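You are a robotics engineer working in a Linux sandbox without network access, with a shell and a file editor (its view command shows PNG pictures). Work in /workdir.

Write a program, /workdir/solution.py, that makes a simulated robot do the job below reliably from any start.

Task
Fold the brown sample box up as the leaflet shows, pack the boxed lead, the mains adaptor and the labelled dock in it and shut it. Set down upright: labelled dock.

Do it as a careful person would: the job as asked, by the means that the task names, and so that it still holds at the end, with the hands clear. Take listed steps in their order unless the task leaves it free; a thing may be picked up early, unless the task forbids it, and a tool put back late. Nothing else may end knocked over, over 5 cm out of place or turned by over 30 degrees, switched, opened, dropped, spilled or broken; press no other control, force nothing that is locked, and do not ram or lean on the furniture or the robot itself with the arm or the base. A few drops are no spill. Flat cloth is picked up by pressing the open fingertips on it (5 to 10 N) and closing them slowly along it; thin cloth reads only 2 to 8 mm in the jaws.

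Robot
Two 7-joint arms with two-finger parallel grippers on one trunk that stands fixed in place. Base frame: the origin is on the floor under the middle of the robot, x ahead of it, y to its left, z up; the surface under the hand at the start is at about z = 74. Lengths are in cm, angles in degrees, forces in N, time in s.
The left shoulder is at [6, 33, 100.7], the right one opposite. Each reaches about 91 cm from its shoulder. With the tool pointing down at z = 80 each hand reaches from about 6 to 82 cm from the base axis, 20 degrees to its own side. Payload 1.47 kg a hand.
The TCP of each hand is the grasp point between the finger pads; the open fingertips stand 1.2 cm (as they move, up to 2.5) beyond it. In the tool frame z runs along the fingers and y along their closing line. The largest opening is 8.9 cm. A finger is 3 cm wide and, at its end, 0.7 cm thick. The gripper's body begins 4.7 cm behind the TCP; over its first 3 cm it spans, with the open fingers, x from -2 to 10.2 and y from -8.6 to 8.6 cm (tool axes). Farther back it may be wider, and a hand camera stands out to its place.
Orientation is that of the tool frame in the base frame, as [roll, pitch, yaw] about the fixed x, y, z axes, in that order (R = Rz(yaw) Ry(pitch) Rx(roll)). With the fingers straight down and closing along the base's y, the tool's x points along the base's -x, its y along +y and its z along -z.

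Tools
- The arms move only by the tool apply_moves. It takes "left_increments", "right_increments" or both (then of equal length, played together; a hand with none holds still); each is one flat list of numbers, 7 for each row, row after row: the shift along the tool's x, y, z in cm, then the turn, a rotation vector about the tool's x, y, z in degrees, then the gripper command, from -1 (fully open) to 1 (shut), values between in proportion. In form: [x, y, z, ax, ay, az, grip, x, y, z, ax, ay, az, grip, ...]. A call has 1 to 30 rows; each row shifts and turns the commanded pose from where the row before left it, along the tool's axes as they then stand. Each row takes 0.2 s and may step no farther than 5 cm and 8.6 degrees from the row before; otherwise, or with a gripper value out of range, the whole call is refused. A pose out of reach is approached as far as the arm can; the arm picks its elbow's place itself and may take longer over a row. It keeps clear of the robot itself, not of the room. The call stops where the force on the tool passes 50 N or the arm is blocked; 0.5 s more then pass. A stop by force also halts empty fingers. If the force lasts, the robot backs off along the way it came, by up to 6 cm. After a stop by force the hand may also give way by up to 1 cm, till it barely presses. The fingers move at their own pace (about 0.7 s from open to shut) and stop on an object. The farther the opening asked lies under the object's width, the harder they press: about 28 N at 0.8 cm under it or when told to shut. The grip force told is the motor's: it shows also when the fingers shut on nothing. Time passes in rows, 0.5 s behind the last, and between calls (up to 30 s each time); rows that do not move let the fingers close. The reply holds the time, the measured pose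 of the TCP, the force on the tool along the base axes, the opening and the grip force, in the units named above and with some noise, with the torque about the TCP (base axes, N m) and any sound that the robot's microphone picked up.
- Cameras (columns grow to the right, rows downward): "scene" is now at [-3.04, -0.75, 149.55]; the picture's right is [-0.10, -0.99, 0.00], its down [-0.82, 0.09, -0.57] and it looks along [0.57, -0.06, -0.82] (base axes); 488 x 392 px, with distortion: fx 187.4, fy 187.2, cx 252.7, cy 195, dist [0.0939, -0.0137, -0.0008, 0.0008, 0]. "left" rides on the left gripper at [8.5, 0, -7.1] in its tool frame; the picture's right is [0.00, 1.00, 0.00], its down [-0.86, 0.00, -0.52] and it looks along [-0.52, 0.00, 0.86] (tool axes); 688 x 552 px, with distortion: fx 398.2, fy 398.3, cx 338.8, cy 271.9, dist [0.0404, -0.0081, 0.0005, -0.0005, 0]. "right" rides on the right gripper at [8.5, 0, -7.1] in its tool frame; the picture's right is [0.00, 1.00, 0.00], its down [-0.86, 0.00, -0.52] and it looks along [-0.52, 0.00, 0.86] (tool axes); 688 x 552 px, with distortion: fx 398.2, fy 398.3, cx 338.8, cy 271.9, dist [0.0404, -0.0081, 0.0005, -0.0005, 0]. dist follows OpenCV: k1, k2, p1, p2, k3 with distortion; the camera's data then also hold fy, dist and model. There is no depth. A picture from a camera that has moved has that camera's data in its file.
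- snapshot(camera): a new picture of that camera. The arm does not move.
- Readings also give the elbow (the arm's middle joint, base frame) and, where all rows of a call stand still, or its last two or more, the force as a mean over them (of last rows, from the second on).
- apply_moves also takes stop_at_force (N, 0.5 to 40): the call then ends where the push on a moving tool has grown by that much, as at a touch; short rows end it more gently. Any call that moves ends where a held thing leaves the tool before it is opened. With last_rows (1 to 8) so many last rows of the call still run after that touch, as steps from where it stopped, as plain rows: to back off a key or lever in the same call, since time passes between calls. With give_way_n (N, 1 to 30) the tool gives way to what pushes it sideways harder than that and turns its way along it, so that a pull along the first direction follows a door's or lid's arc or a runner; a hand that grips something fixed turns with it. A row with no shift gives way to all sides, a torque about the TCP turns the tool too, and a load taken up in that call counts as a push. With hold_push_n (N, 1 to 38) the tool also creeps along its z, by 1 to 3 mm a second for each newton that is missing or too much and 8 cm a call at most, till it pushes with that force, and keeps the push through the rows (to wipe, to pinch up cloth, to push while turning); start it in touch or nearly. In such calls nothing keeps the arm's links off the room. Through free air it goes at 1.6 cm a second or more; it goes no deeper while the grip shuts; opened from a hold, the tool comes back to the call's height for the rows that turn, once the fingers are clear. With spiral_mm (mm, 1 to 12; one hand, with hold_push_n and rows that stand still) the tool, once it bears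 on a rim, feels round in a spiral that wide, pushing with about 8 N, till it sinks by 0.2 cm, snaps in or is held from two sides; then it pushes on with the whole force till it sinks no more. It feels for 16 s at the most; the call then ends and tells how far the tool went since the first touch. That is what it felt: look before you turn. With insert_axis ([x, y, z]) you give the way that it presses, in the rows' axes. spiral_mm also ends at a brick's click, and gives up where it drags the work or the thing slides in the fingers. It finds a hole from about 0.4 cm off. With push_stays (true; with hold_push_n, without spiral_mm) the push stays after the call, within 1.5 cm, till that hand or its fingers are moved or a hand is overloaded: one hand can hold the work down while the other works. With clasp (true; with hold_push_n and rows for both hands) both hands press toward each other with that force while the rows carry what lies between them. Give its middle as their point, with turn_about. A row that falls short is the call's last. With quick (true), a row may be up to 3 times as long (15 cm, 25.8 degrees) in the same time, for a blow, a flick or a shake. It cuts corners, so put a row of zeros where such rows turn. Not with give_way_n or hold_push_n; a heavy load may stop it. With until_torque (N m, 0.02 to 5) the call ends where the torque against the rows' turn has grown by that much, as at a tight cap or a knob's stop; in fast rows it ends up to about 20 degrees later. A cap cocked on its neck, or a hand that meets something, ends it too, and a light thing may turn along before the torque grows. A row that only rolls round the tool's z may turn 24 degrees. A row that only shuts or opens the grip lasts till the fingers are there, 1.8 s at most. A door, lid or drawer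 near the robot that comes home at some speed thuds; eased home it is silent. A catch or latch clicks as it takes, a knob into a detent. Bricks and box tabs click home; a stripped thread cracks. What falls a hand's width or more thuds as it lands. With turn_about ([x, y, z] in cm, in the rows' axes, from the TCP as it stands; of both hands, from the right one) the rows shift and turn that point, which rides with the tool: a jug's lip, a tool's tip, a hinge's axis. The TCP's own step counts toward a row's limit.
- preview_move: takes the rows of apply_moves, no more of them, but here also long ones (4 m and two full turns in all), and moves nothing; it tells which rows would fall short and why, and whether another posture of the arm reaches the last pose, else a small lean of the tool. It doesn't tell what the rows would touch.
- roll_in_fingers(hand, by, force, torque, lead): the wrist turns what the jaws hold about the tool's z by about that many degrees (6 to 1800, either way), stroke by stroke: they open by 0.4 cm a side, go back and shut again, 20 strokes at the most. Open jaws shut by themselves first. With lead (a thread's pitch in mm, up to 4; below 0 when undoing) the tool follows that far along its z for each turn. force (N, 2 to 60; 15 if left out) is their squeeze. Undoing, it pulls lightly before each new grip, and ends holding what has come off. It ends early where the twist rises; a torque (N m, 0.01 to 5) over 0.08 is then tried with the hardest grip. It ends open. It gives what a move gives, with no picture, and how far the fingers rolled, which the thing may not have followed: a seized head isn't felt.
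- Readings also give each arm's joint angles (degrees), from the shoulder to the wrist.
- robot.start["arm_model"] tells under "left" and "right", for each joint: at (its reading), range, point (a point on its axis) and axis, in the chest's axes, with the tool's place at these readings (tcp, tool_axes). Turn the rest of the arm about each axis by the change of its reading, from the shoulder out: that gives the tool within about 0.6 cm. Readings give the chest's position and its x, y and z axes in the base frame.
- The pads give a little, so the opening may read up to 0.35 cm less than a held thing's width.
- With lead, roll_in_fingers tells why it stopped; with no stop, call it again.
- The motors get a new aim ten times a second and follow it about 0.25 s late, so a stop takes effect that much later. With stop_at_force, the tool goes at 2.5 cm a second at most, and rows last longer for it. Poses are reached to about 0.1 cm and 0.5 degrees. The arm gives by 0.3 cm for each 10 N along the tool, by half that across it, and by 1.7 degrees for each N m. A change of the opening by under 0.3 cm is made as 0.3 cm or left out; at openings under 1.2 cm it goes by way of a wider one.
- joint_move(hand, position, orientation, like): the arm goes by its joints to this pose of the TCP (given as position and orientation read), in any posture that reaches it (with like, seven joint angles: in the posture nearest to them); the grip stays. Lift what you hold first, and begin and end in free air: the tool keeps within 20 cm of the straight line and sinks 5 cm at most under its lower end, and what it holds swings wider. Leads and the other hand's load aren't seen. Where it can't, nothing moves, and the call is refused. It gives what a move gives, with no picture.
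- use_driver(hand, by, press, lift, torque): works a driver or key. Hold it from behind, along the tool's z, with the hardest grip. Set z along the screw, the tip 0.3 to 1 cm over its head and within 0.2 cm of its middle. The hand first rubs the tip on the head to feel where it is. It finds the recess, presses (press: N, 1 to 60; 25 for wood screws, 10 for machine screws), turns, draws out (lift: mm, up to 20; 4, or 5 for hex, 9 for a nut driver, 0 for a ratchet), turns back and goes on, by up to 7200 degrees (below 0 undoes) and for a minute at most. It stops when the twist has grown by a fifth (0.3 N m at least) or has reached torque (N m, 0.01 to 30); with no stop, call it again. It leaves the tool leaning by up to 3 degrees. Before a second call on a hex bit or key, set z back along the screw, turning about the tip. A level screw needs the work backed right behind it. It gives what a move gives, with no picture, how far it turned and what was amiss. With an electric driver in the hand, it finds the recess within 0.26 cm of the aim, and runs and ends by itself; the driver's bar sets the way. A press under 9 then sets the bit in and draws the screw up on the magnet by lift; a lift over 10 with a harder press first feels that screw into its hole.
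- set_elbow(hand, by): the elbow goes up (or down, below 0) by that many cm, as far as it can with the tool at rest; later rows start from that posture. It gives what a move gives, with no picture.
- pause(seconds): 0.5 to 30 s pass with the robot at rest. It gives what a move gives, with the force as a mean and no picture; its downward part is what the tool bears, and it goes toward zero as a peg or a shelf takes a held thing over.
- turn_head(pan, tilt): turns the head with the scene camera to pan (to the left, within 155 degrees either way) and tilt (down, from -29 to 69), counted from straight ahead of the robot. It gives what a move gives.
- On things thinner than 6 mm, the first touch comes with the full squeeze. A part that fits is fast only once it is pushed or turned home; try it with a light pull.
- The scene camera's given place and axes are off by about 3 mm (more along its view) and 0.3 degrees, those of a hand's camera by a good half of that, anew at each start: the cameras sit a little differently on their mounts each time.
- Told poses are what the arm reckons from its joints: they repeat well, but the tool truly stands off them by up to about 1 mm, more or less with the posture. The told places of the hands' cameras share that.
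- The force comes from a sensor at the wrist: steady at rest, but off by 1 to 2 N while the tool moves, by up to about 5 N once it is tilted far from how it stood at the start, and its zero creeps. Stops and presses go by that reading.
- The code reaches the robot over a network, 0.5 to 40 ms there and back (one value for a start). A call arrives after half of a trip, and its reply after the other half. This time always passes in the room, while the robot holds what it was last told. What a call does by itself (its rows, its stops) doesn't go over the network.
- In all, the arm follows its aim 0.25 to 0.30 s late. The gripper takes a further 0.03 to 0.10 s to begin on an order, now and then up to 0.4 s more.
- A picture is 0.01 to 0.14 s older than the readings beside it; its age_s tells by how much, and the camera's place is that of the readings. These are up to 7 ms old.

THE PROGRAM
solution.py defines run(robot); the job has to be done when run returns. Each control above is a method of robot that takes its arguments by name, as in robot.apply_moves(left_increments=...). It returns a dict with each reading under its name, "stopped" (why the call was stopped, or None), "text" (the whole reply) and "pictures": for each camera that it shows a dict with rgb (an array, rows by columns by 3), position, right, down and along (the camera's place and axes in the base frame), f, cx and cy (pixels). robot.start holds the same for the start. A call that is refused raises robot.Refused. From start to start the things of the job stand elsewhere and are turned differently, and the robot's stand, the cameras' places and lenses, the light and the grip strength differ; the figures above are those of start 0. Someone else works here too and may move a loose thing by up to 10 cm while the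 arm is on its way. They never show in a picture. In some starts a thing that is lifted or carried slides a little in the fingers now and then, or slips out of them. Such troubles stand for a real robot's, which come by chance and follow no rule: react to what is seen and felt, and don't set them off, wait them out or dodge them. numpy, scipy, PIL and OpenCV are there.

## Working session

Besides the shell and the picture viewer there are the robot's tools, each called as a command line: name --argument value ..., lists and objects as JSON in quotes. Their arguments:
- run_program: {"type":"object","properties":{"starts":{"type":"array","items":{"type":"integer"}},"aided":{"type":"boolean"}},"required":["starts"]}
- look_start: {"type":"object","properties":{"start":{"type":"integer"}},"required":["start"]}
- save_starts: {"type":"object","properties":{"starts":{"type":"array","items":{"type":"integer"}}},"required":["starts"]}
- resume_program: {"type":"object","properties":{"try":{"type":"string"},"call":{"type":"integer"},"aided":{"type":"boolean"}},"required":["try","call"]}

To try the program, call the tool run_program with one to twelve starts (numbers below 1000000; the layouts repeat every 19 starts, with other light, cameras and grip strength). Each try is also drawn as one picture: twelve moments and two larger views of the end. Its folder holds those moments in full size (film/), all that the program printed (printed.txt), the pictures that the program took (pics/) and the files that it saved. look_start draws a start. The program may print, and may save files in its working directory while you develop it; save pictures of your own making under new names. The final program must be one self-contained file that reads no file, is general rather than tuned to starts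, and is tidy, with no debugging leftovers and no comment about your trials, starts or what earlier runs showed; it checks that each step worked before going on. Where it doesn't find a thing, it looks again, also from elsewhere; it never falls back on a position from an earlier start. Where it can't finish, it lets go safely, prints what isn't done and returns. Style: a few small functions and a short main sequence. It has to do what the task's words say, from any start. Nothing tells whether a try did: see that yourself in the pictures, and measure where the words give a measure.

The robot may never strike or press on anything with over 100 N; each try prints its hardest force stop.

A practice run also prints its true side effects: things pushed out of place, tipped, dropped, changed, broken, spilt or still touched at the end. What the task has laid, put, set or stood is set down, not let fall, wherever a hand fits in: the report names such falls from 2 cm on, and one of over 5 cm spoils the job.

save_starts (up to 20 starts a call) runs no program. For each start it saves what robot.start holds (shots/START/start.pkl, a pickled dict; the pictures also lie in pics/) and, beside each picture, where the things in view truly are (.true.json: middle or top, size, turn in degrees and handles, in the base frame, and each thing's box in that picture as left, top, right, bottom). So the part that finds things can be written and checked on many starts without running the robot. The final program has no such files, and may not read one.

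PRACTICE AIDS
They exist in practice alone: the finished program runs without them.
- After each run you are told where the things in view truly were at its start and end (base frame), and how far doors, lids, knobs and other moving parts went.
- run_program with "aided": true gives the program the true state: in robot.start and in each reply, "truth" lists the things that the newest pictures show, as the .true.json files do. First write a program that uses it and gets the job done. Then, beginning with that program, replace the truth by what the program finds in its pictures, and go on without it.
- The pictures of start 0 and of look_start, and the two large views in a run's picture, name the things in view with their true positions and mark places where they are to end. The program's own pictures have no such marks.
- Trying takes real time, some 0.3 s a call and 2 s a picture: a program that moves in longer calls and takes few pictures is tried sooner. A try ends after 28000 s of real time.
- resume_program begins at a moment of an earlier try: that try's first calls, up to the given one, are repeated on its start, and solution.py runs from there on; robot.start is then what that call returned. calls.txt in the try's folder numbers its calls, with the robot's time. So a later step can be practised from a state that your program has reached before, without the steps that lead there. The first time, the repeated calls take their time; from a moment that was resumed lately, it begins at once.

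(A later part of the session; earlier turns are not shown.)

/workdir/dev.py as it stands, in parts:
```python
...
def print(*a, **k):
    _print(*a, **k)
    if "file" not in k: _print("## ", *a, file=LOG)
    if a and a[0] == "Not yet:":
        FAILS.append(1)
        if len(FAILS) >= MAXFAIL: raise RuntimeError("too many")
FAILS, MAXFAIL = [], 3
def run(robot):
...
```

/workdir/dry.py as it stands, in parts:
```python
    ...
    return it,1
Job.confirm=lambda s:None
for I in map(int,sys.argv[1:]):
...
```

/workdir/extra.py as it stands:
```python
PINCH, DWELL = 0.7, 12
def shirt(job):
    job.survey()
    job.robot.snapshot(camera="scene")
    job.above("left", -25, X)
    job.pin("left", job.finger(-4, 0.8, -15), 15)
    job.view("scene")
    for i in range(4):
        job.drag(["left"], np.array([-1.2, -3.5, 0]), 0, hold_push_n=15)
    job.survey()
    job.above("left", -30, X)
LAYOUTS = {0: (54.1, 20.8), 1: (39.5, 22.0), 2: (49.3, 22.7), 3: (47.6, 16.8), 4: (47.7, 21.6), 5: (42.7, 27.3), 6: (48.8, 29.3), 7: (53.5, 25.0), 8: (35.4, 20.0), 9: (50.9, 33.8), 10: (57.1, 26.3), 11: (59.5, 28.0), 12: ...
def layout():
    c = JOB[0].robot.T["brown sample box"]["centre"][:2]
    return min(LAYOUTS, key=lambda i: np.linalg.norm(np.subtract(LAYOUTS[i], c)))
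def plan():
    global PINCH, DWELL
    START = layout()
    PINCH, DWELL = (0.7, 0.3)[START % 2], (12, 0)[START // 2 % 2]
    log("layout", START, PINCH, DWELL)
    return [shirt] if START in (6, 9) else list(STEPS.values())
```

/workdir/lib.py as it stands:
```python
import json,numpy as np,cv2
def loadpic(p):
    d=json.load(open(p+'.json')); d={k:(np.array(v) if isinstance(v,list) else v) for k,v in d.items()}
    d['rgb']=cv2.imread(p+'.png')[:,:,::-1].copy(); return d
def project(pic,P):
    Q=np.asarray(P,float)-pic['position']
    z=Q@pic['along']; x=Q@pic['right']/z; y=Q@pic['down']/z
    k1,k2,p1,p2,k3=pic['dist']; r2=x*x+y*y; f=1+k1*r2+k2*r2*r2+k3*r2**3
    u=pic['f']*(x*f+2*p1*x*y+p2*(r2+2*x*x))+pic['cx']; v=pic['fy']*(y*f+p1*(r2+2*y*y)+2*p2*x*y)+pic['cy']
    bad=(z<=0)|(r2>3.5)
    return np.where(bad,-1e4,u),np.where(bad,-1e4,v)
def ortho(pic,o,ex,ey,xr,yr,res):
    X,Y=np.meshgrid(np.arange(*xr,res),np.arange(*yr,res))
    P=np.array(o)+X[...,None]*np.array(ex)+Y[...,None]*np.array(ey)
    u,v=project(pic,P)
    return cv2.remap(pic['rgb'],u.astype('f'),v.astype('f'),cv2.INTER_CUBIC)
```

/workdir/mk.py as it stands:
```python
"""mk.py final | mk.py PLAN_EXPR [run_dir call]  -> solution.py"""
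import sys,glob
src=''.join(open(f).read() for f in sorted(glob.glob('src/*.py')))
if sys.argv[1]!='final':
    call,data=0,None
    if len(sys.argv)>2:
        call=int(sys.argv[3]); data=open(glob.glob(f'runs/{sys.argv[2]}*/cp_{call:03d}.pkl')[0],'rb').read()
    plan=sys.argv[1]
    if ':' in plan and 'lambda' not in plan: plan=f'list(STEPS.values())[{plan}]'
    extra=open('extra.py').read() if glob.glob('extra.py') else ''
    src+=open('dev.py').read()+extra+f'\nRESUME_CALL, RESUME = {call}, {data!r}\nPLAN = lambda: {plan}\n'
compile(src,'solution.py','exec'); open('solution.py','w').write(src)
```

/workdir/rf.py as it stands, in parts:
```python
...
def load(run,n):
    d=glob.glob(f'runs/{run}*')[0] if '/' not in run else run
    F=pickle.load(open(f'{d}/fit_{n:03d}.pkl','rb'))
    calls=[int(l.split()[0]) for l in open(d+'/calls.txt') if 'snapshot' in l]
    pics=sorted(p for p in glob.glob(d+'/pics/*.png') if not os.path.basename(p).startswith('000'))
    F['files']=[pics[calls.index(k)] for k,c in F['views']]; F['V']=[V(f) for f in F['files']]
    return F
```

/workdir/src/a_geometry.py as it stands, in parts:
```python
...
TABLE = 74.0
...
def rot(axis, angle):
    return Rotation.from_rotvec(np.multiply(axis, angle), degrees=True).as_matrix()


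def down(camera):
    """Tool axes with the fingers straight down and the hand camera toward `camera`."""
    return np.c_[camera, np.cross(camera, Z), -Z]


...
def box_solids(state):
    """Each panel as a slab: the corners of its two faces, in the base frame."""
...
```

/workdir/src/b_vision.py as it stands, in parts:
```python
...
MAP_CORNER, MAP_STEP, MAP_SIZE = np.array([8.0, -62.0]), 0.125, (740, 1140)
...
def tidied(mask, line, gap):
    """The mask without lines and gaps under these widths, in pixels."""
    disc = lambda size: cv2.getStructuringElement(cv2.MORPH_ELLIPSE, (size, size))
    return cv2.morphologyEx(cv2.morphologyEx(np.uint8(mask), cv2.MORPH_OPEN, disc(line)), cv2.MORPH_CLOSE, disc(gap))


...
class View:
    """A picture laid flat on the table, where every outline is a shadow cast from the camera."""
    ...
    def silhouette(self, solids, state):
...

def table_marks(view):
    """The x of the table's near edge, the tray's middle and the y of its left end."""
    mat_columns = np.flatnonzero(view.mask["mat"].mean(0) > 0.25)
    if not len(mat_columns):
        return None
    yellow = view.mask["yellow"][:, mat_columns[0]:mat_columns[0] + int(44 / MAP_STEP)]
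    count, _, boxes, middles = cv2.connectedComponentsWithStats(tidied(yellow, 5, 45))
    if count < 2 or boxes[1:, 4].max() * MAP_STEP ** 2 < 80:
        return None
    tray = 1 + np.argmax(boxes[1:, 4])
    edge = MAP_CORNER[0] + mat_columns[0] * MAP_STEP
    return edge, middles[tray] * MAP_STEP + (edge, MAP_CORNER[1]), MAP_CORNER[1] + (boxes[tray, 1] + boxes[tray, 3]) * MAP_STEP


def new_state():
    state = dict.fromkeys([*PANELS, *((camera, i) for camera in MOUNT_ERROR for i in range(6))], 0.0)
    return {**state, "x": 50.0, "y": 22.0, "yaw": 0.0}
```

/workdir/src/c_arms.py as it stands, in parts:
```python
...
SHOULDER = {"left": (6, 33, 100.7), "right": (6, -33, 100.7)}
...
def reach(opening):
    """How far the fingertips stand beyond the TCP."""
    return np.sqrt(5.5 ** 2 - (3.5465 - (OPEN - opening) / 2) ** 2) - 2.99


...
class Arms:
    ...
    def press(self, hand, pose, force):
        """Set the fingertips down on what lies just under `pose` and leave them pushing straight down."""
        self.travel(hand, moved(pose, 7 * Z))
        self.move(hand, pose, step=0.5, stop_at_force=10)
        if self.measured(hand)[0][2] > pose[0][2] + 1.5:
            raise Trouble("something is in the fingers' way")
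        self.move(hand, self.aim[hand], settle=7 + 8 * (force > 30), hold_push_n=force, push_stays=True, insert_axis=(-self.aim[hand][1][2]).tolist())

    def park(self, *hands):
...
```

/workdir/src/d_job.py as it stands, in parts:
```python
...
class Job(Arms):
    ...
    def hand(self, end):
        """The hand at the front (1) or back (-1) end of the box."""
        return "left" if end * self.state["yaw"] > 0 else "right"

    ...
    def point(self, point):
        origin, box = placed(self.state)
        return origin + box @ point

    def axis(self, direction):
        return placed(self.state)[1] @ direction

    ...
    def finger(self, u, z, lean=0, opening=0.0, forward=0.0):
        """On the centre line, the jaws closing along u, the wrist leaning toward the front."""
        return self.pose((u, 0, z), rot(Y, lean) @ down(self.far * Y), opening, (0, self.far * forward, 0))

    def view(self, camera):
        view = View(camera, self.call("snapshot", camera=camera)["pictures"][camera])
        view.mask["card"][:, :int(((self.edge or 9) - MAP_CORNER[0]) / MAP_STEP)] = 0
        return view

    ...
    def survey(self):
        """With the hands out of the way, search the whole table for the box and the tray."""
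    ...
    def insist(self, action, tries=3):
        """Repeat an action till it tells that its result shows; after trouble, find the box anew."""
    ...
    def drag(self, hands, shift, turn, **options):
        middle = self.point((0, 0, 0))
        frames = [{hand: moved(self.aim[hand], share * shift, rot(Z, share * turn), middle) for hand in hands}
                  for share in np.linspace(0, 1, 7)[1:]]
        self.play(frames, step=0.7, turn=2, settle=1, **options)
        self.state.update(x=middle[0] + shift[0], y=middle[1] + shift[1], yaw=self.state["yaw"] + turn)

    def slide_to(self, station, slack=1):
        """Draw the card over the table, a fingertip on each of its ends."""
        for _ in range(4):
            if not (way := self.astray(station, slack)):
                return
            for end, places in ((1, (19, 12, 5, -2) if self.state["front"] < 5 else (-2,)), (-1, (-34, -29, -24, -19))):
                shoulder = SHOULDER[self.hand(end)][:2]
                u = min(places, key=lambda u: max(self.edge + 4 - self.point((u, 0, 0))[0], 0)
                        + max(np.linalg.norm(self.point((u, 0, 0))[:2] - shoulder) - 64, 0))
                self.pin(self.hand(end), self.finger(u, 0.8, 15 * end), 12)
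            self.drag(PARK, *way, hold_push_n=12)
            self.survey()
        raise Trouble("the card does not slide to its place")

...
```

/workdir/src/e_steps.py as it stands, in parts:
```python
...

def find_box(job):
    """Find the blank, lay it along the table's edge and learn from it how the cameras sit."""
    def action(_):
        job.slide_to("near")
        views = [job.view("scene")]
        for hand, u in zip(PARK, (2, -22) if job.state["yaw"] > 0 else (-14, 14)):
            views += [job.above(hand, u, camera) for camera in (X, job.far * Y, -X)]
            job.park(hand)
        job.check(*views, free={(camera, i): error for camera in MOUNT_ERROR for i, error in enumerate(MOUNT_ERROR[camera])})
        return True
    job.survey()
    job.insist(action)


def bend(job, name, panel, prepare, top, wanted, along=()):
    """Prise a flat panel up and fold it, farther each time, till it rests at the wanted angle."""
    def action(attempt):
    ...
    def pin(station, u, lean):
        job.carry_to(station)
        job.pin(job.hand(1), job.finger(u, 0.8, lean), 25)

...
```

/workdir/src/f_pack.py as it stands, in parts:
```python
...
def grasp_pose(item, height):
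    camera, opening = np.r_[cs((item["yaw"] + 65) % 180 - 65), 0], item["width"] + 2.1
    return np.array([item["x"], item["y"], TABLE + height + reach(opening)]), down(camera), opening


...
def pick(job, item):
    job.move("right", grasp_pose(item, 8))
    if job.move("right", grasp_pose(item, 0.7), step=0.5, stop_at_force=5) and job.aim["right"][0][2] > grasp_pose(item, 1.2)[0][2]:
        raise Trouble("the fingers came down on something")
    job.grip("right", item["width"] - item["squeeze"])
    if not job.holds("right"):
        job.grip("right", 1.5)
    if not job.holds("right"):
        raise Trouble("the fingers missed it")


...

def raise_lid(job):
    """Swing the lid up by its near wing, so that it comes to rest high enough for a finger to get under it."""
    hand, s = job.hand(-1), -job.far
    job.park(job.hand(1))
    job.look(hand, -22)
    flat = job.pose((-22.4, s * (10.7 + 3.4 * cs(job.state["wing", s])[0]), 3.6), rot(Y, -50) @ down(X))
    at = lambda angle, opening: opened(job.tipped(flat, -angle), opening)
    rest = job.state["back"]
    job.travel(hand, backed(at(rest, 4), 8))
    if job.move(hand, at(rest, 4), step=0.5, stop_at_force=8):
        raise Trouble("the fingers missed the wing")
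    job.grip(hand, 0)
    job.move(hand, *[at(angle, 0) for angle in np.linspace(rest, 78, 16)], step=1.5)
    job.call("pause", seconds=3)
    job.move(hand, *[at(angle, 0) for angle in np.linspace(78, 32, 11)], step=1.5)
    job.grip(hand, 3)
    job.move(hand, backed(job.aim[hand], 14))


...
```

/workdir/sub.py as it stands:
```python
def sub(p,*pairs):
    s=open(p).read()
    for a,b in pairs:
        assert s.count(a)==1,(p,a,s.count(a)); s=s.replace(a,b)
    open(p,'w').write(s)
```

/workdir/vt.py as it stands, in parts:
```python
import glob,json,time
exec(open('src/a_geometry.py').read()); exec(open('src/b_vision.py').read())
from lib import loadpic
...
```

View /workdir/runs/045_start9/pics/000_scene.png

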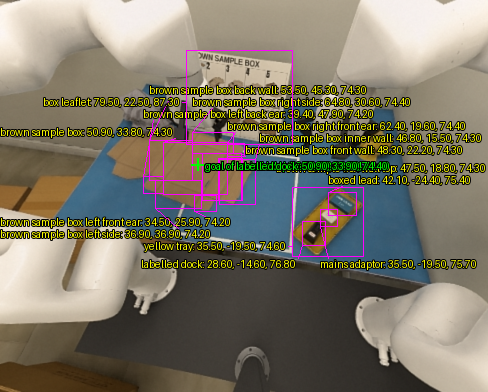

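View /workdir/runs/043_start6/pics/008_left.png

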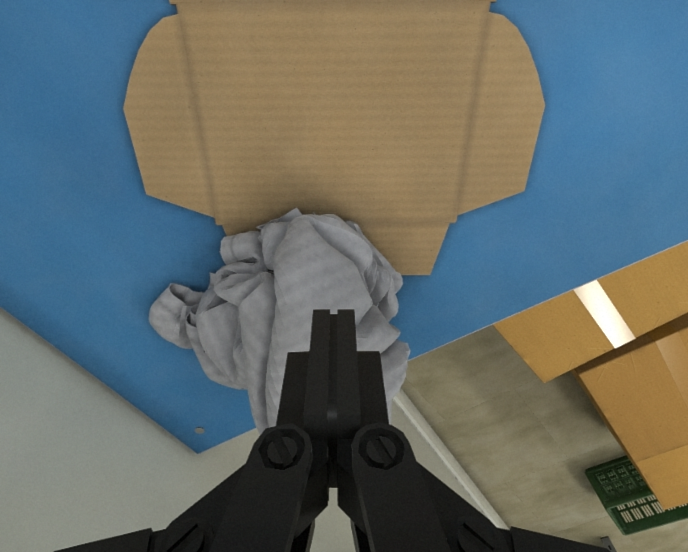

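View /workdir/runs/043_start6/pics/006_scene.png

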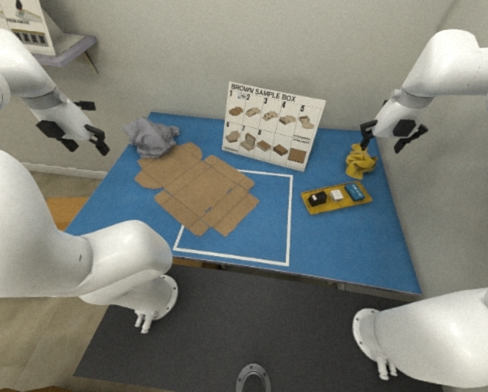

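```bash
cd /workdir && python3 - <<'E'
import cv2,numpy as np,json
from lib import *
out=[]
for s in (6,9):
    p=loadpic(f'shots/{s}/pics/000_scene')
    im=ortho(p,(0,0,74),(0,-1,0),(-1,0,0),(-85,10),(-105,-15),0.16)
    out.append(im)
cv2.imwrite('v.png',np.hstack(out)[:,:,::-1])
for s in (6,9):
  for c in ('scene','left','right'):
    d=json.load(open(f'shots/{s}/pics/000_{c}.true.json'))['things']
    print(s,c,[t['name'] for t in d if 'now' not in t])
E
grep -i shirt runs/043_start6/printed.txt runs/043_start6/calls.txt | head; python3 - <<'E'
import pickle
d=pickle.load(open('/workdir/runs/043_start6/fit_020.pkl','rb')); print(d['truth']['t-shirt'])
d=pickle.load(open('/workdir/runs/043_start6/fit_004.pkl','rb')); print(d['truth'].get('t-shirt'))
E
```

```text
6 scene ['brown sample box', 'boxed lead', 'brown sample box inside', 'mains adaptor', 'labelled dock', 'yellow tray', 'polishing cloth']
6 left ['brown sample box', 'boxed lead', 'brown sample box inside', 'mains adaptor', 'labelled dock', 'yellow tray', 'polishing cloth']
6 right ['brown sample box', 'boxed lead', 'brown sample box inside', 'mains adaptor', 'labelled dock', 'yellow tray', 'polishing cloth']
9 scene ['brown sample box', 'boxed lead', 'brown sample box inside', 'mains adaptor', 'labelled dock', 'yellow tray', 'box leaflet']
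9 left ['brown sample box', 'boxed lead', 'brown sample box inside', 'mains adaptor', 'labelled dock', 'yellow tray', 'box leaflet']
9 right ['brown sample box', 'boxed lead', 'brown sample box inside', 'mains adaptor', 'labelled dock', 'yellow tray', 'box leaflet']Traceback (most recent call last):
  File "<stdin>", line 2, in <module>
KeyError: 't-shirt'
```

View /workdir/v.png

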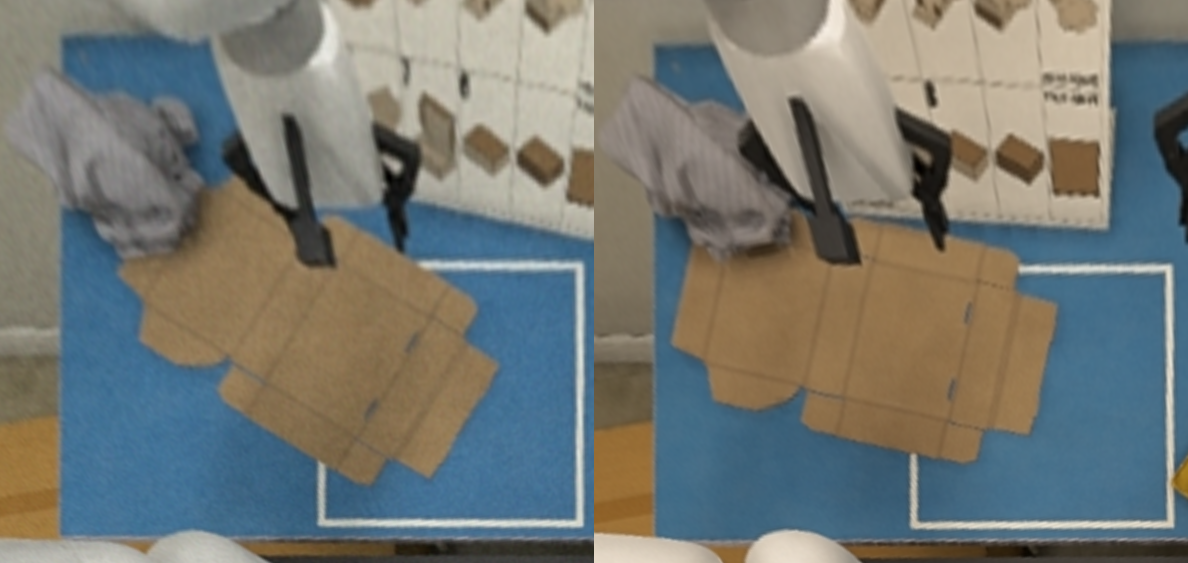

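```bash
cd /workdir && python3 - <<'E'
from sub import sub
sub('src/b_vision.py',('''def table_marks(view):''','''def cloth_spot(view, state):
    """Where to hold a cloth that lies over the card: next to the covered part, but off the card. None if it is bare."""
    card = view.silhouette(box_solids(state), state)
    covered = tidied(card * (view.mask["cool"] > view.mask["mat"]), 19, 1)
    covered[:, :int((40 - MAP_CORNER[0]) / MAP_STEP)] = 0
    if covered.sum() * MAP_STEP ** 2 < 15:
        return None
    beside = np.argwhere(cv2.distanceTransform(1 - card, cv2.DIST_L2, 5) > 4 / MAP_STEP)
    nearest = beside[np.argmin(np.linalg.norm(beside - np.argwhere(covered).mean(0), axis=1))]
    return nearest[::-1] * MAP_STEP + MAP_CORNER


def table_marks(view):'''))
sub('src/d_job.py',('''    def slide_to(self, station, slack=1):''','''    def touch(self, end):
        """Press on one end of the card, as far out as the hand reaches and the table bears it."""
        def overreach(u):
            place = self.point((u, 0, 0))[:2]
            return max(self.edge + 4 - place[0], 0) + max(np.linalg.norm(place - SHOULDER[self.hand(end)][:2]) - 64, 0)
        places = (-34, -29, -24, -19) if end < 0 else (19, 12, 5, -2) if self.state["front"] < 5 else (-2,)
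        self.pin(self.hand(end), self.finger(min(places, key=overreach), 0.8, 15 * end), 12)

    def slide_to(self, station, slack=1):'''),
('''            for end, places in ((1, (19, 12, 5, -2) if self.state["front"] < 5 else (-2,)), (-1, (-34, -29, -24, -19))):
                shoulder = SHOULDER[self.hand(end)][:2]
                u = min(places, key=lambda u: max(self.edge + 4 - self.point((u, 0, 0))[0], 0)
                        + max(np.linalg.norm(self.point((u, 0, 0))[:2] - shoulder) - 64, 0))
                self.pin(self.hand(end), self.finger(u, 0.8, 15 * end), 12)
''','''            self.touch(1)
            self.touch(-1)
'''))
sub('src/e_steps.py',('''def find_box(job):''','''def uncover(job):
    """If a cloth lies over one end of the blank, hold the cloth still and draw the blank out from under it."""
    spot = cloth_spot(job.view("scene"), job.state)
    if spot is None:
        return
    end = -1 if job.axis(X)[:2] @ (spot - job.point((0, 0, 0))[:2]) > 0 else 1
    room = min(solid[..., 1].min() for solid in box_solids(job.state)) - job.tray_end - 1
    job.press(job.hand(-end), (np.array([*spot, TABLE + 4.5]), rot(Y, -20) @ down(X), 0.0), 8)
    job.press(job.hand(end), job.finger(10 if end > 0 else -22, 0.8, 25 * end), 12)
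    job.drag([job.hand(end)], min(room, 17) * end * job.axis(X), 0, hold_push_n=12)
    job.survey()


def find_box(job):'''),
('''    job.survey()
    job.insist(action)


def bend(''','''    job.survey()
    uncover(job)
    job.insist(action)


def bend('''))
sub('src/f_pack.py',('TABLE + height + reach(opening)]','TABLE + height + reach(item["width"])]'),
('grasp_pose(item, 0.7), step','grasp_pose(item, 0.65), step'),
('''            raise_lid(job)
        job.look''','''            raise_lid(job)
        job.park(job.hand(-1))
        job.look'''))
sub('dev.py',('FAILS, MAXFAIL = [], 3','FAILS, MAXFAIL = [], 7'))
E
rm extra.py
cat > ct.py <<'E'
import sys,glob,json,pickle
exec(''.join(open(f).read() for f in sorted(glob.glob('src/*.py'))))
from lib import loadpic
for d in ('043_start6','043_start0','043_start5','043_start10','043_start11','042_start8'):
    f=sorted(glob.glob(f'runs/{d}/fit_*.pkl'))[0]; st=pickle.load(open(f,'rb'))['after']
    p=sorted(glob.glob(f'runs/{d}/pics/*scene.png'))[1][:-4]
    print(d,p,cloth_spot(View('scene',loadpic(p)),st))
for s in (6,9):
    v=View('scene',loadpic(f'shots/{s}/pics/000_scene')); B=json.load(open(f'shots/{s}/pics/000_scene.true.json'))['things'][0]
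    st=new_state(); st.update(x=B['centre'][0],y=B['centre'][1],yaw=B['yaw']-90); print(s,cloth_spot(v,st))
E
python3 ct.py
```

```text
043_start6 runs/043_start6/pics/005_scene [72.625 62.875]
043_start0 runs/043_start0/pics/005_scene None
043_start5 runs/043_start5/pics/005_scene None
043_start10 runs/043_start10/pics/005_scene None
043_start11 runs/043_start11/pics/005_scene None
042_start8 runs/042_start8/pics/009_scene None
6 [78.5 51.5]
9 [72.375 63.75 ]
```

save_starts --starts '[25,28,1006,1009,5000,77777]'

```text
shots/25: start.pkl, pics/000_scene.true.json, pics/000_right.true.json, pics/000_left.true.json
shots/28: start.pkl, pics/000_scene.true.json, pics/000_right.true.json, pics/000_left.true.json
shots/1006: start.pkl, pics/000_scene.true.json, pics/000_right.true.json, pics/000_left.true.json
shots/1009: start.pkl, pics/000_scene.true.json, pics/000_right.true.json, pics/000_left.true.json
shots/5000: start.pkl, pics/000_scene.true.json, pics/000_right.true.json, pics/000_left.true.json
shots/77777: start.pkl, pics/000_scene.true.json, pics/000_right.true.json, pics/000_left.true.json
```

```bash
cd /workdir && python3 - <<'E'
import json,cv2,numpy as np
ims=[]
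for s in (6,25,1006,9,28,1009,5000,77777):
    T={t['name']:t for f in('scene','right') for t in json.load(open(f'shots/{s}/pics/000_{f}.true.json'))['things']}
    B=T['brown sample box']; print(s,s%19,B['centre'],B['yaw'],T['yellow tray']['centre'],T['yellow tray']['yaw'],T['labelled dock']['centre'])
    ims.append(cv2.imread(f'shots/{s}/pics/000_scene.png')[40:320,60:440])
cv2.imwrite('v.png',np.vstack([np.hstack(ims[:4]),np.hstack(ims[4:])]))
E
```

```text
6 6 [48.8, 29.3, 74.2] -31.0 [52.8, -26.1, 74.6] -158.0 [49.5, -18.2, 76.8]
25 6 [48.8, 29.2, 74.2] -31.0 [52.8, -26.1, 74.6] -158.0 [49.5, -18.3, 76.8]
1006 18 [44.5, 24.1, 74.1] 179.0 [49.1, -27.0, 74.6] -128.0 [42.5, -21.7, 76.8]
9 9 [50.9, 33.8, 74.3] -13.0 [35.5, -19.5, 74.6] -126.0 [28.6, -14.6, 76.8]
28 9 [50.9, 33.8, 74.3] -13.0 [35.5, -19.5, 74.6] -126.0 [28.6, -14.6, 76.8]
1009 2 [49.3, 22.7, 74.1] 144.0 [52.7, -30.3, 74.6] -96.0 [44.3, -29.4, 76.8]
5000 3 [47.6, 16.8, 74.1] -151.0 [48.8, -38.3, 74.6] 119.0 [56.3, -34.3, 76.8]
77777 10 [57.1, 26.3, 74.1] -20.0 [56.7, -30.2, 74.6] -169.0 [55.0, -21.8, 76.8]
```

View /workdir/v.png

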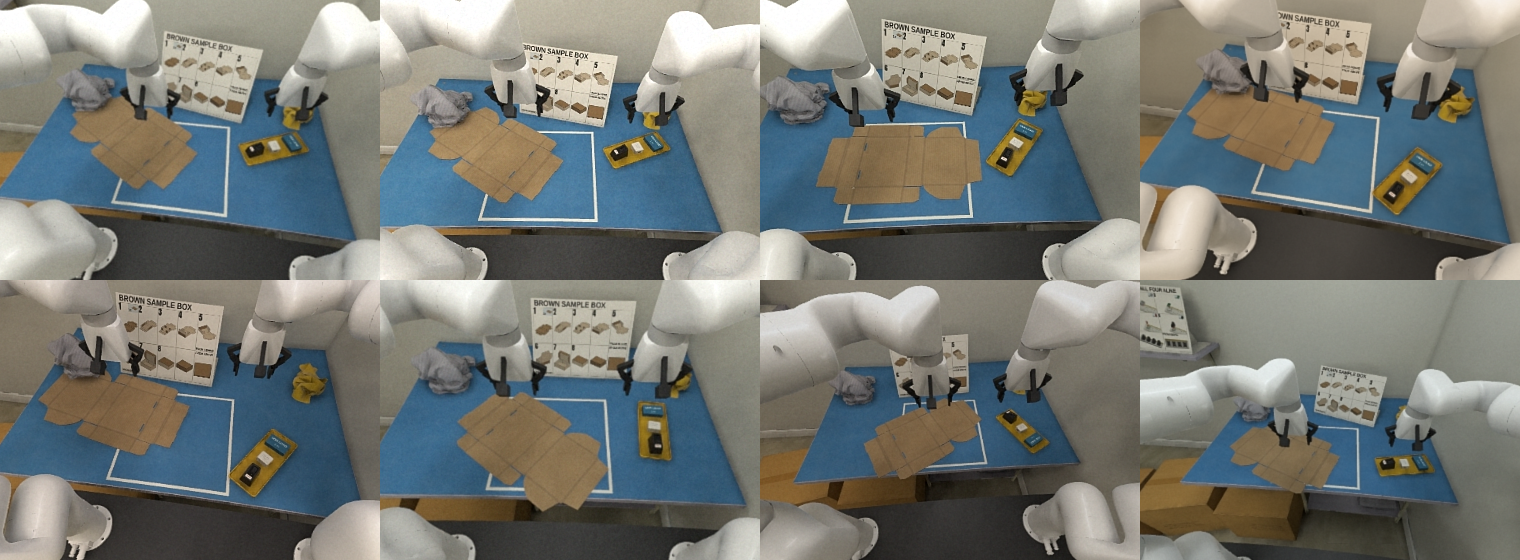

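```bash
cd /workdir && sed -i 's/^Job.confirm=lambda s:None/Job.confirm=lambda s:None\ncloth_spot=lambda v,s:np.array([72.6,62.9]) if I in (6,9) else None/' dry.py && python3 dry.py 6 9 2 8 12 && python3 mk.py 0:
```

```text
6 t=1057 calls=417 pics=79 [('The box is folded, packed and shut.',)]
     l:prise<bend<fold_sides 1.0 [24. 24. 77.] [ 20. -26.  12. 181.  13.  24. 114.]
     l:travel<sweep<fold<bend<fold_sides 0.7 [24. 24. 78.] [ 19. -31.  12. 181.  12.  29. 109.]
9 t=1054 calls=416 pics=79 [('The box is folded, packed and shut.',)]
     l:prise<bend<fold_sides 0.9 [24. 24. 77.] [ 20. -26.  12. 181.  13.  24. 114.]
     l:travel<sweep<fold<bend<fold_sides 0.7 [24. 24. 78.] [ 19. -31.  12. 181.  12.  29. 109.]
2 t=1021 calls=400 pics=78 [('The box is folded, packed and shut.',)]
8 t=995 calls=388 pics=75 [('The box is folded, packed and shut.',)]
     l:prise<bend<fold_sides 4.5 [24. 28. 77.] [ 10. -32.  12. 181.  14.  27. 103.]
     l:travel<sweep<fold<bend<fold_sides 4.2 [24. 28. 78.] [ 10. -37.  11. 181.  12.  33.  98.]
     l:sweep<fold<bend<fold_sides 0.3 [26. 28. 78.] [  9. -30.   9. 181.  10.  29.  98.]
12 t=1018 calls=399 pics=78 [('The box is folded, packed and shut.',)]
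```

run_program --starts '[6,9,1,2,3,4,5,7,8,10,11,12]' --aided true

```text
start 6: the program ran to its end; ended at 39 s after 16 calls; force stops 1, the hardest at 127 N; side effects: staff tee was pushed out of place; sample box roll is still touched; picture: runs/047_start6/film.png
truly, at the start (base frame, cm): brown sample box middle [48.8, 29.3, 74.2], turned -31.0 degrees; boxed lead middle [55.9, -33.7, 75.4], turned -156.0 degrees; brown sample box inside top [48.9, 29.4, 74.3], turned -31.0 degrees; mains adaptor middle [52.8, -26.1, 75.7], turned -161.0 degrees; labelled dock middle [49.5, -18.2, 76.8], turned -154.0 degrees; yellow tray middle [52.8, -26.1, 74.6], turned -158.0 degrees; brown sample box front wall middle [42.7, 19.2, 74.2], turned to 0.0 degrees (shut 90.0, open 0.0); brown sample box wall top middle [40.8, 16.2, 74.2], turned to -0.0 degrees (shut 90.0, open 0.0); brown sample box inner wall middle [39.1, 13.3, 74.2], turned to -0.0 degrees (shut 90.0, open 0.0); brown sample box left front ear middle [30.8, 27.1, 74.2], turned to 0.0 degrees (shut 90.0, open 0.0); brown sample box right front ear middle [55.2, 12.2, 74.2], turned to 0.0 degrees (shut 90.0, open 0.0); brown sample box left side middle [36.6, 36.7, 74.2], turned to 0.0 degrees (shut 90.0, open 0.0); brown sample box right side middle [61.0, 21.8, 74.2], turned to -0.0 degrees (shut 90.0, open 0.0); brown sample box back wall middle [55.0, 39.4, 74.2], turned to 0.6 degrees (shut 90.0, open 0.0); polishing cloth middle [74.4, -37.8, 76.2], its own corners [[74.2, -35.4, 74.3], [64.8, -38.6, 74.1], [76.6, -34.5, 79.1], [85.9, -39.0, 74.1]], 19% lying open; brown sample box left back ear middle [42.5, 46.3, 74.2], turned to 0.0 degrees (shut 90.0, open 0.0)
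truly, at the end (base frame, cm): brown sample box middle [42.3, 18.5, 74.2], turned -30.0 degrees; brown sample box inside top [42.3, 18.7, 74.3], turned -30.0 degrees; labelled dock middle [49.5, -18.2, 76.8], turned -154.0 degrees; brown sample box wall top middle [34.6, 5.3, 74.2], turned to 0.1 degrees (shut 90.0, open 0.0); brown sample box inner wall middle [32.9, 2.3, 74.2], turned to 1.2 degrees (shut 90.0, open 0.0); brown sample box front wall middle [36.3, 8.3, 74.2], turned to -0.0 degrees (shut 90.0, open 0.0); grey t-shirt middle [70.8, 58.9, 77.0], its own corners (two of the hem, then the upper outer ends) [[69.0, 42.6, 74.2], [70.8, 62.7, 74.2], [86.3, 54.6, 75.3], [60.2, 45.4, 74.1]], the middle of its top edge [73.4, 72.0, 74.4], 17% lying open; brown sample box left front ear middle [24.2, 15.9, 74.2], turned to 0.5 degrees (shut 90.0, open 0.0); brown sample box right front ear middle [49.0, 1.6, 74.2], turned to 0.5 degrees (shut 90.0, open 0.0); brown sample box left side middle [29.9, 25.7, 74.2], turned to 0.9 degrees (shut 90.0, open 0.0); brown sample box right side middle [54.6, 11.3, 74.2], turned to 0.2 degrees (shut 90.0, open 0.0); brown sample box lid flap middle [59.3, 47.9, 74.8], turned to -1.3 degrees (shut 90.0, open 0.0); brown sample box back wall middle [48.2, 28.8, 74.2], turned to 0.9 degrees (shut 90.0, open 0.0); brown sample box left back ear middle [35.5, 35.4, 74.2], turned to -0.0 degrees (shut 90.0, open 0.0); brown sample box right back ear middle [60.3, 21.1, 74.2], turned to 0.1 degrees (shut 90.0, open 0.0); brown sample box lid middle [53.8, 38.5, 74.5], turned to 0.9 degrees (shut 90.0, open 0.0)
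truly, parts that move: brown sample box front wall turns from 90 (shut) to 0 (open) degrees: 0 at the start, 0 to 0.1 on the way, -0 at the end; brown sample box wall top turns from 90 (shut) to 0 (open) degrees: -0 at the start, -0 to 0.4 on the way, 0.1 at the end; brown sample box inner wall turns from 90 (shut) to 0 (open) degrees: -0 at the start, -0 to 1.2 on the way, 1.2 at the end; brown sample box left front ear turns from 90 (shut) to 0 (open) degrees: 0 at the start, 0 to 0.5 on the way, 0.5 at the end; brown sample box right front ear turns from 90 (shut) to 0 (open) degrees: 0 at the start, 0 to 0.5 on the way, 0.5 at the end; brown sample box left side turns from 90 (shut) to 0 (open) degrees: 0 at the start, 0 to 0.9 on the way, 0.9 at the end; brown sample box right side turns from 90 (shut) to 0 (open) degrees: -0 at the start, -0 to 0.2 on the way, 0.2 at the end; brown sample box back wall turns from 90 (shut) to 0 (open) degrees: 0.6 at the start, 0.6 to 0.9 on the way, 0.9 at the end
TROUBLE stopped in row 2 (right hand): the force on the tool passed its limit at 127 N (the readings are from after the stop); the commanded pose is now the measured one
t=38 calls=16 (40.0,14.9,-121.5) err(-2.3,-3.6,-1.5) tilt 0/0

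start 9: the program ran to its end; ended at 396 s after 177 calls; force stops 0; side effects: staff tee on the floor; polish cloth was pushed out of place; staff tee was pushed out of place; picture: runs/047_start9/film.png
truly, at the start (base frame, cm): brown sample box middle [50.9, 33.8, 74.3], turned -13.0 degrees; boxed lead middle [42.1, -24.4, 75.4], turned -124.0 degrees; brown sample box inside top [50.9, 33.9, 74.4], turned -13.0 degrees; mains adaptor middle [35.5, -19.5, 75.7], turned -129.0 degrees; labelled dock middle [28.6, -14.6, 76.8], turned -122.0 degrees; brown sample box left front ear middle [34.5, 25.9, 74.2], turned to 0.1 degrees (shut 90.0, open 0.0); brown sample box front wall middle [48.3, 22.2, 74.3], turned to 0.1 degrees (shut 90.0, open 0.0); brown sample box wall top middle [47.5, 18.8, 74.3], turned to -0.0 degrees (shut 90.0, open 0.0); brown sample box inner wall middle [46.8, 15.5, 74.3], turned to -0.0 degrees (shut 90.0, open 0.0); brown sample box left side middle [36.9, 36.9, 74.2], turned to 1.1 degrees (shut 90.0, open 0.0); yellow tray middle [35.5, -19.5, 74.6], turned -126.0 degrees; brown sample box right front ear middle [62.4, 19.6, 74.4], turned to -0.0 degrees (shut 90.0, open 0.0); brown sample box left back ear middle [39.4, 47.9, 74.2], turned to 0.8 degrees (shut 90.0, open 0.0); brown sample box right side middle [64.8, 30.6, 74.4], turned to -0.1 degrees (shut 90.0, open 0.0); brown sample box back wall middle [53.5, 45.3, 74.3], turned to 0.8 degrees (shut 90.0, open 0.0); box leaflet middle [79.5, 22.5, 87.3], turned -94.0 degrees
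truly, at the end (base frame, cm): brown sample box middle [-220.2, 0.3, 24.5], turned -90.0 degrees; boxed lead middle [38.9, -24.7, 75.4], turned -129.0 degrees; mains adaptor middle [31.8, -22.0, 75.7], turned 150.0 degrees; labelled dock middle [26.1, -13.9, 76.8], turned -128.0 degrees; polishing cloth middle [71.0, -46.6, 75.5], its own corners [[61.8, -43.8, 75.5], [58.3, -46.0, 74.1], [82.7, -50.0, 75.1], [83.3, -42.2, 75.2]], 18% lying open; yellow tray middle [32.2, -19.6, 74.6], turned -132.0 degrees
truly, parts that move: brown sample box left front ear turns from 90 (shut) to 0 (open) degrees: 0.1 at the start, 0.1 to 6.2 on the way, 6.2 at the end; brown sample box front wall turns from 90 (shut) to 0 (open) degrees: 0.1 at the start, -1 to 2.1 on the way, -1 at the end; brown sample box wall top turns from 90 (shut) to 0 (open) degrees: -0 at the start, -0.8 to 1.7 on the way, 0.3 at the end; brown sample box inner wall turns from 90 (shut) to 0 (open) degrees: -0 at the start, -0 to 1.8 on the way, 0.4 at the end; brown sample box left side turns from 90 (shut) to 0 (open) degrees: 1.1 at the start, 0.7 to 2.4 on the way, 1.8 at the end; brown sample box right front ear turns from 90 (shut) to 0 (open) degrees: -0 at the start, -0 to 1.8 on the way, 1.1 at the end; brown sample box left back ear turns from 90 (shut) to 0 (open) degrees: 0.8 at the start, 0 to 0.8 on the way, 0 at the end; brown sample box right side turns from 90 (shut) to 0 (open) degrees: -0.1 at the start, -0.1 to 1.1 on the way, 0.4 at the end
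Not yet: the card does not slide to its place
Not yet: the card does not slide to its place
TROUBLE the box or the tray is not to be seen
t=395 calls=177 (99.4,2.8,172.0) err(319.6,2.5,-8.0) tilt 0/89 ba=0/3 li=0/3 fl=0/-2 s-=0/2 e+-=0/6

start 1: the program ran to its end; ended at 258 s after 124 calls; force stops 4, the hardest at 77 N; side effects: none; picture: runs/047_start1/film.png
truly, at the start (base frame, cm): brown sample box middle [39.5, 22.0, 74.1], turned -161.0 degrees; boxed lead middle [55.9, -24.7, 75.4], turned -52.0 degrees; brown sample box inside top [39.6, 21.9, 74.3], turned -161.0 degrees; mains adaptor middle [49.2, -29.5, 75.7], turned -57.0 degrees; labelled dock middle [42.4, -34.5, 76.8], turned -50.0 degrees; yellow tray middle [49.2, -29.5, 74.6], turned -54.0 degrees; brown sample box lid flap middle [50.7, -10.1, 74.1], turned to -0.0 degrees (shut 90.0, open 0.0); brown sample box right lid wing middle [34.8, -4.5, 74.1], turned to 0.0 degrees (shut 90.0, open 0.0); brown sample box lid middle [47.1, 0.2, 74.1], turned to 0.0 degrees (shut 90.0, open 0.0); brown sample box back wall middle [43.4, 10.9, 74.1], turned to -0.0 degrees (shut 90.0, open 0.0); brown sample box right back ear middle [29.7, 6.7, 74.1], turned to 0.0 degrees (shut 90.0, open 0.0); brown sample box right side middle [26.0, 17.3, 74.1], turned to 0.0 degrees (shut 90.0, open 0.0); brown sample box left back ear middle [56.8, 16.1, 74.1], turned to 0.0 degrees (shut 90.0, open 0.0); brown sample box front wall middle [35.7, 33.2, 74.1], turned to -0.0 degrees (shut 90.0, open 0.0); brown sample box right front ear middle [22.3, 28.0, 74.1], turned to -0.0 degrees (shut 90.0, open 0.0); brown sample box left side middle [53.1, 26.7, 74.1], turned to 0.0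 degrees (shut 90.0, open 0.0)
truly, at the end (base frame, cm): brown sample box middle [46.7, 25.4, 74.2], turned -178.0 degrees; boxed lead middle [55.9, -24.7, 75.4], turned -52.0 degrees; brown sample box inside top [46.7, 25.2, 74.3], turned -178.0 degrees; mains adaptor middle [49.2, -29.5, 75.7], turned -57.0 degrees; labelled dock middle [42.4, -34.5, 76.8], turned -50.0 degrees; yellow tray middle [49.2, -29.5, 74.6], turned -54.0 degrees; brown sample box inner wall middle [46.1, 44.1, 74.2], turned to 0.0 degrees (shut 90.0, open 0.0); brown sample box wall top middle [46.2, 40.7, 74.2], turned to -0.0 degrees (shut 90.0, open 0.0); brown sample box front wall middle [46.3, 37.2, 74.2], turned to 0.0 degrees (shut 90.0, open 0.0); brown sample box right front ear middle [32.0, 36.2, 74.2], turned to 0.0 degrees (shut 90.0, open 0.0); brown sample box lid flap middle [47.8, -8.6, 74.2], turned to 0.0 degrees (shut 90.0, open 0.0); polishing cloth middle [79.4, -42.8, 76.2], its own corners [[79.2, -40.4, 74.3], [69.8, -43.6, 74.1], [81.6, -39.5, 79.1], [90.9, -44.0, 74.1]], 19% lying open; brown sample box left front ear middle [60.6, 37.1, 74.2], turned to 0.0 degrees (shut 90.0, open 0.0); brown sample box right side middle [32.4, 24.9, 74.2], turned to 0.0 degrees (shut 90.0, open 0.0); brown sample box lid middle [47.5, 2.3, 74.1], turned to -0.0 degrees (shut 90.0, open 0.0); brown sample box left lid wing middle [60.6, 2.3, 74.2], turned to 0.0 degrees (shut 90.0, open 0.0)
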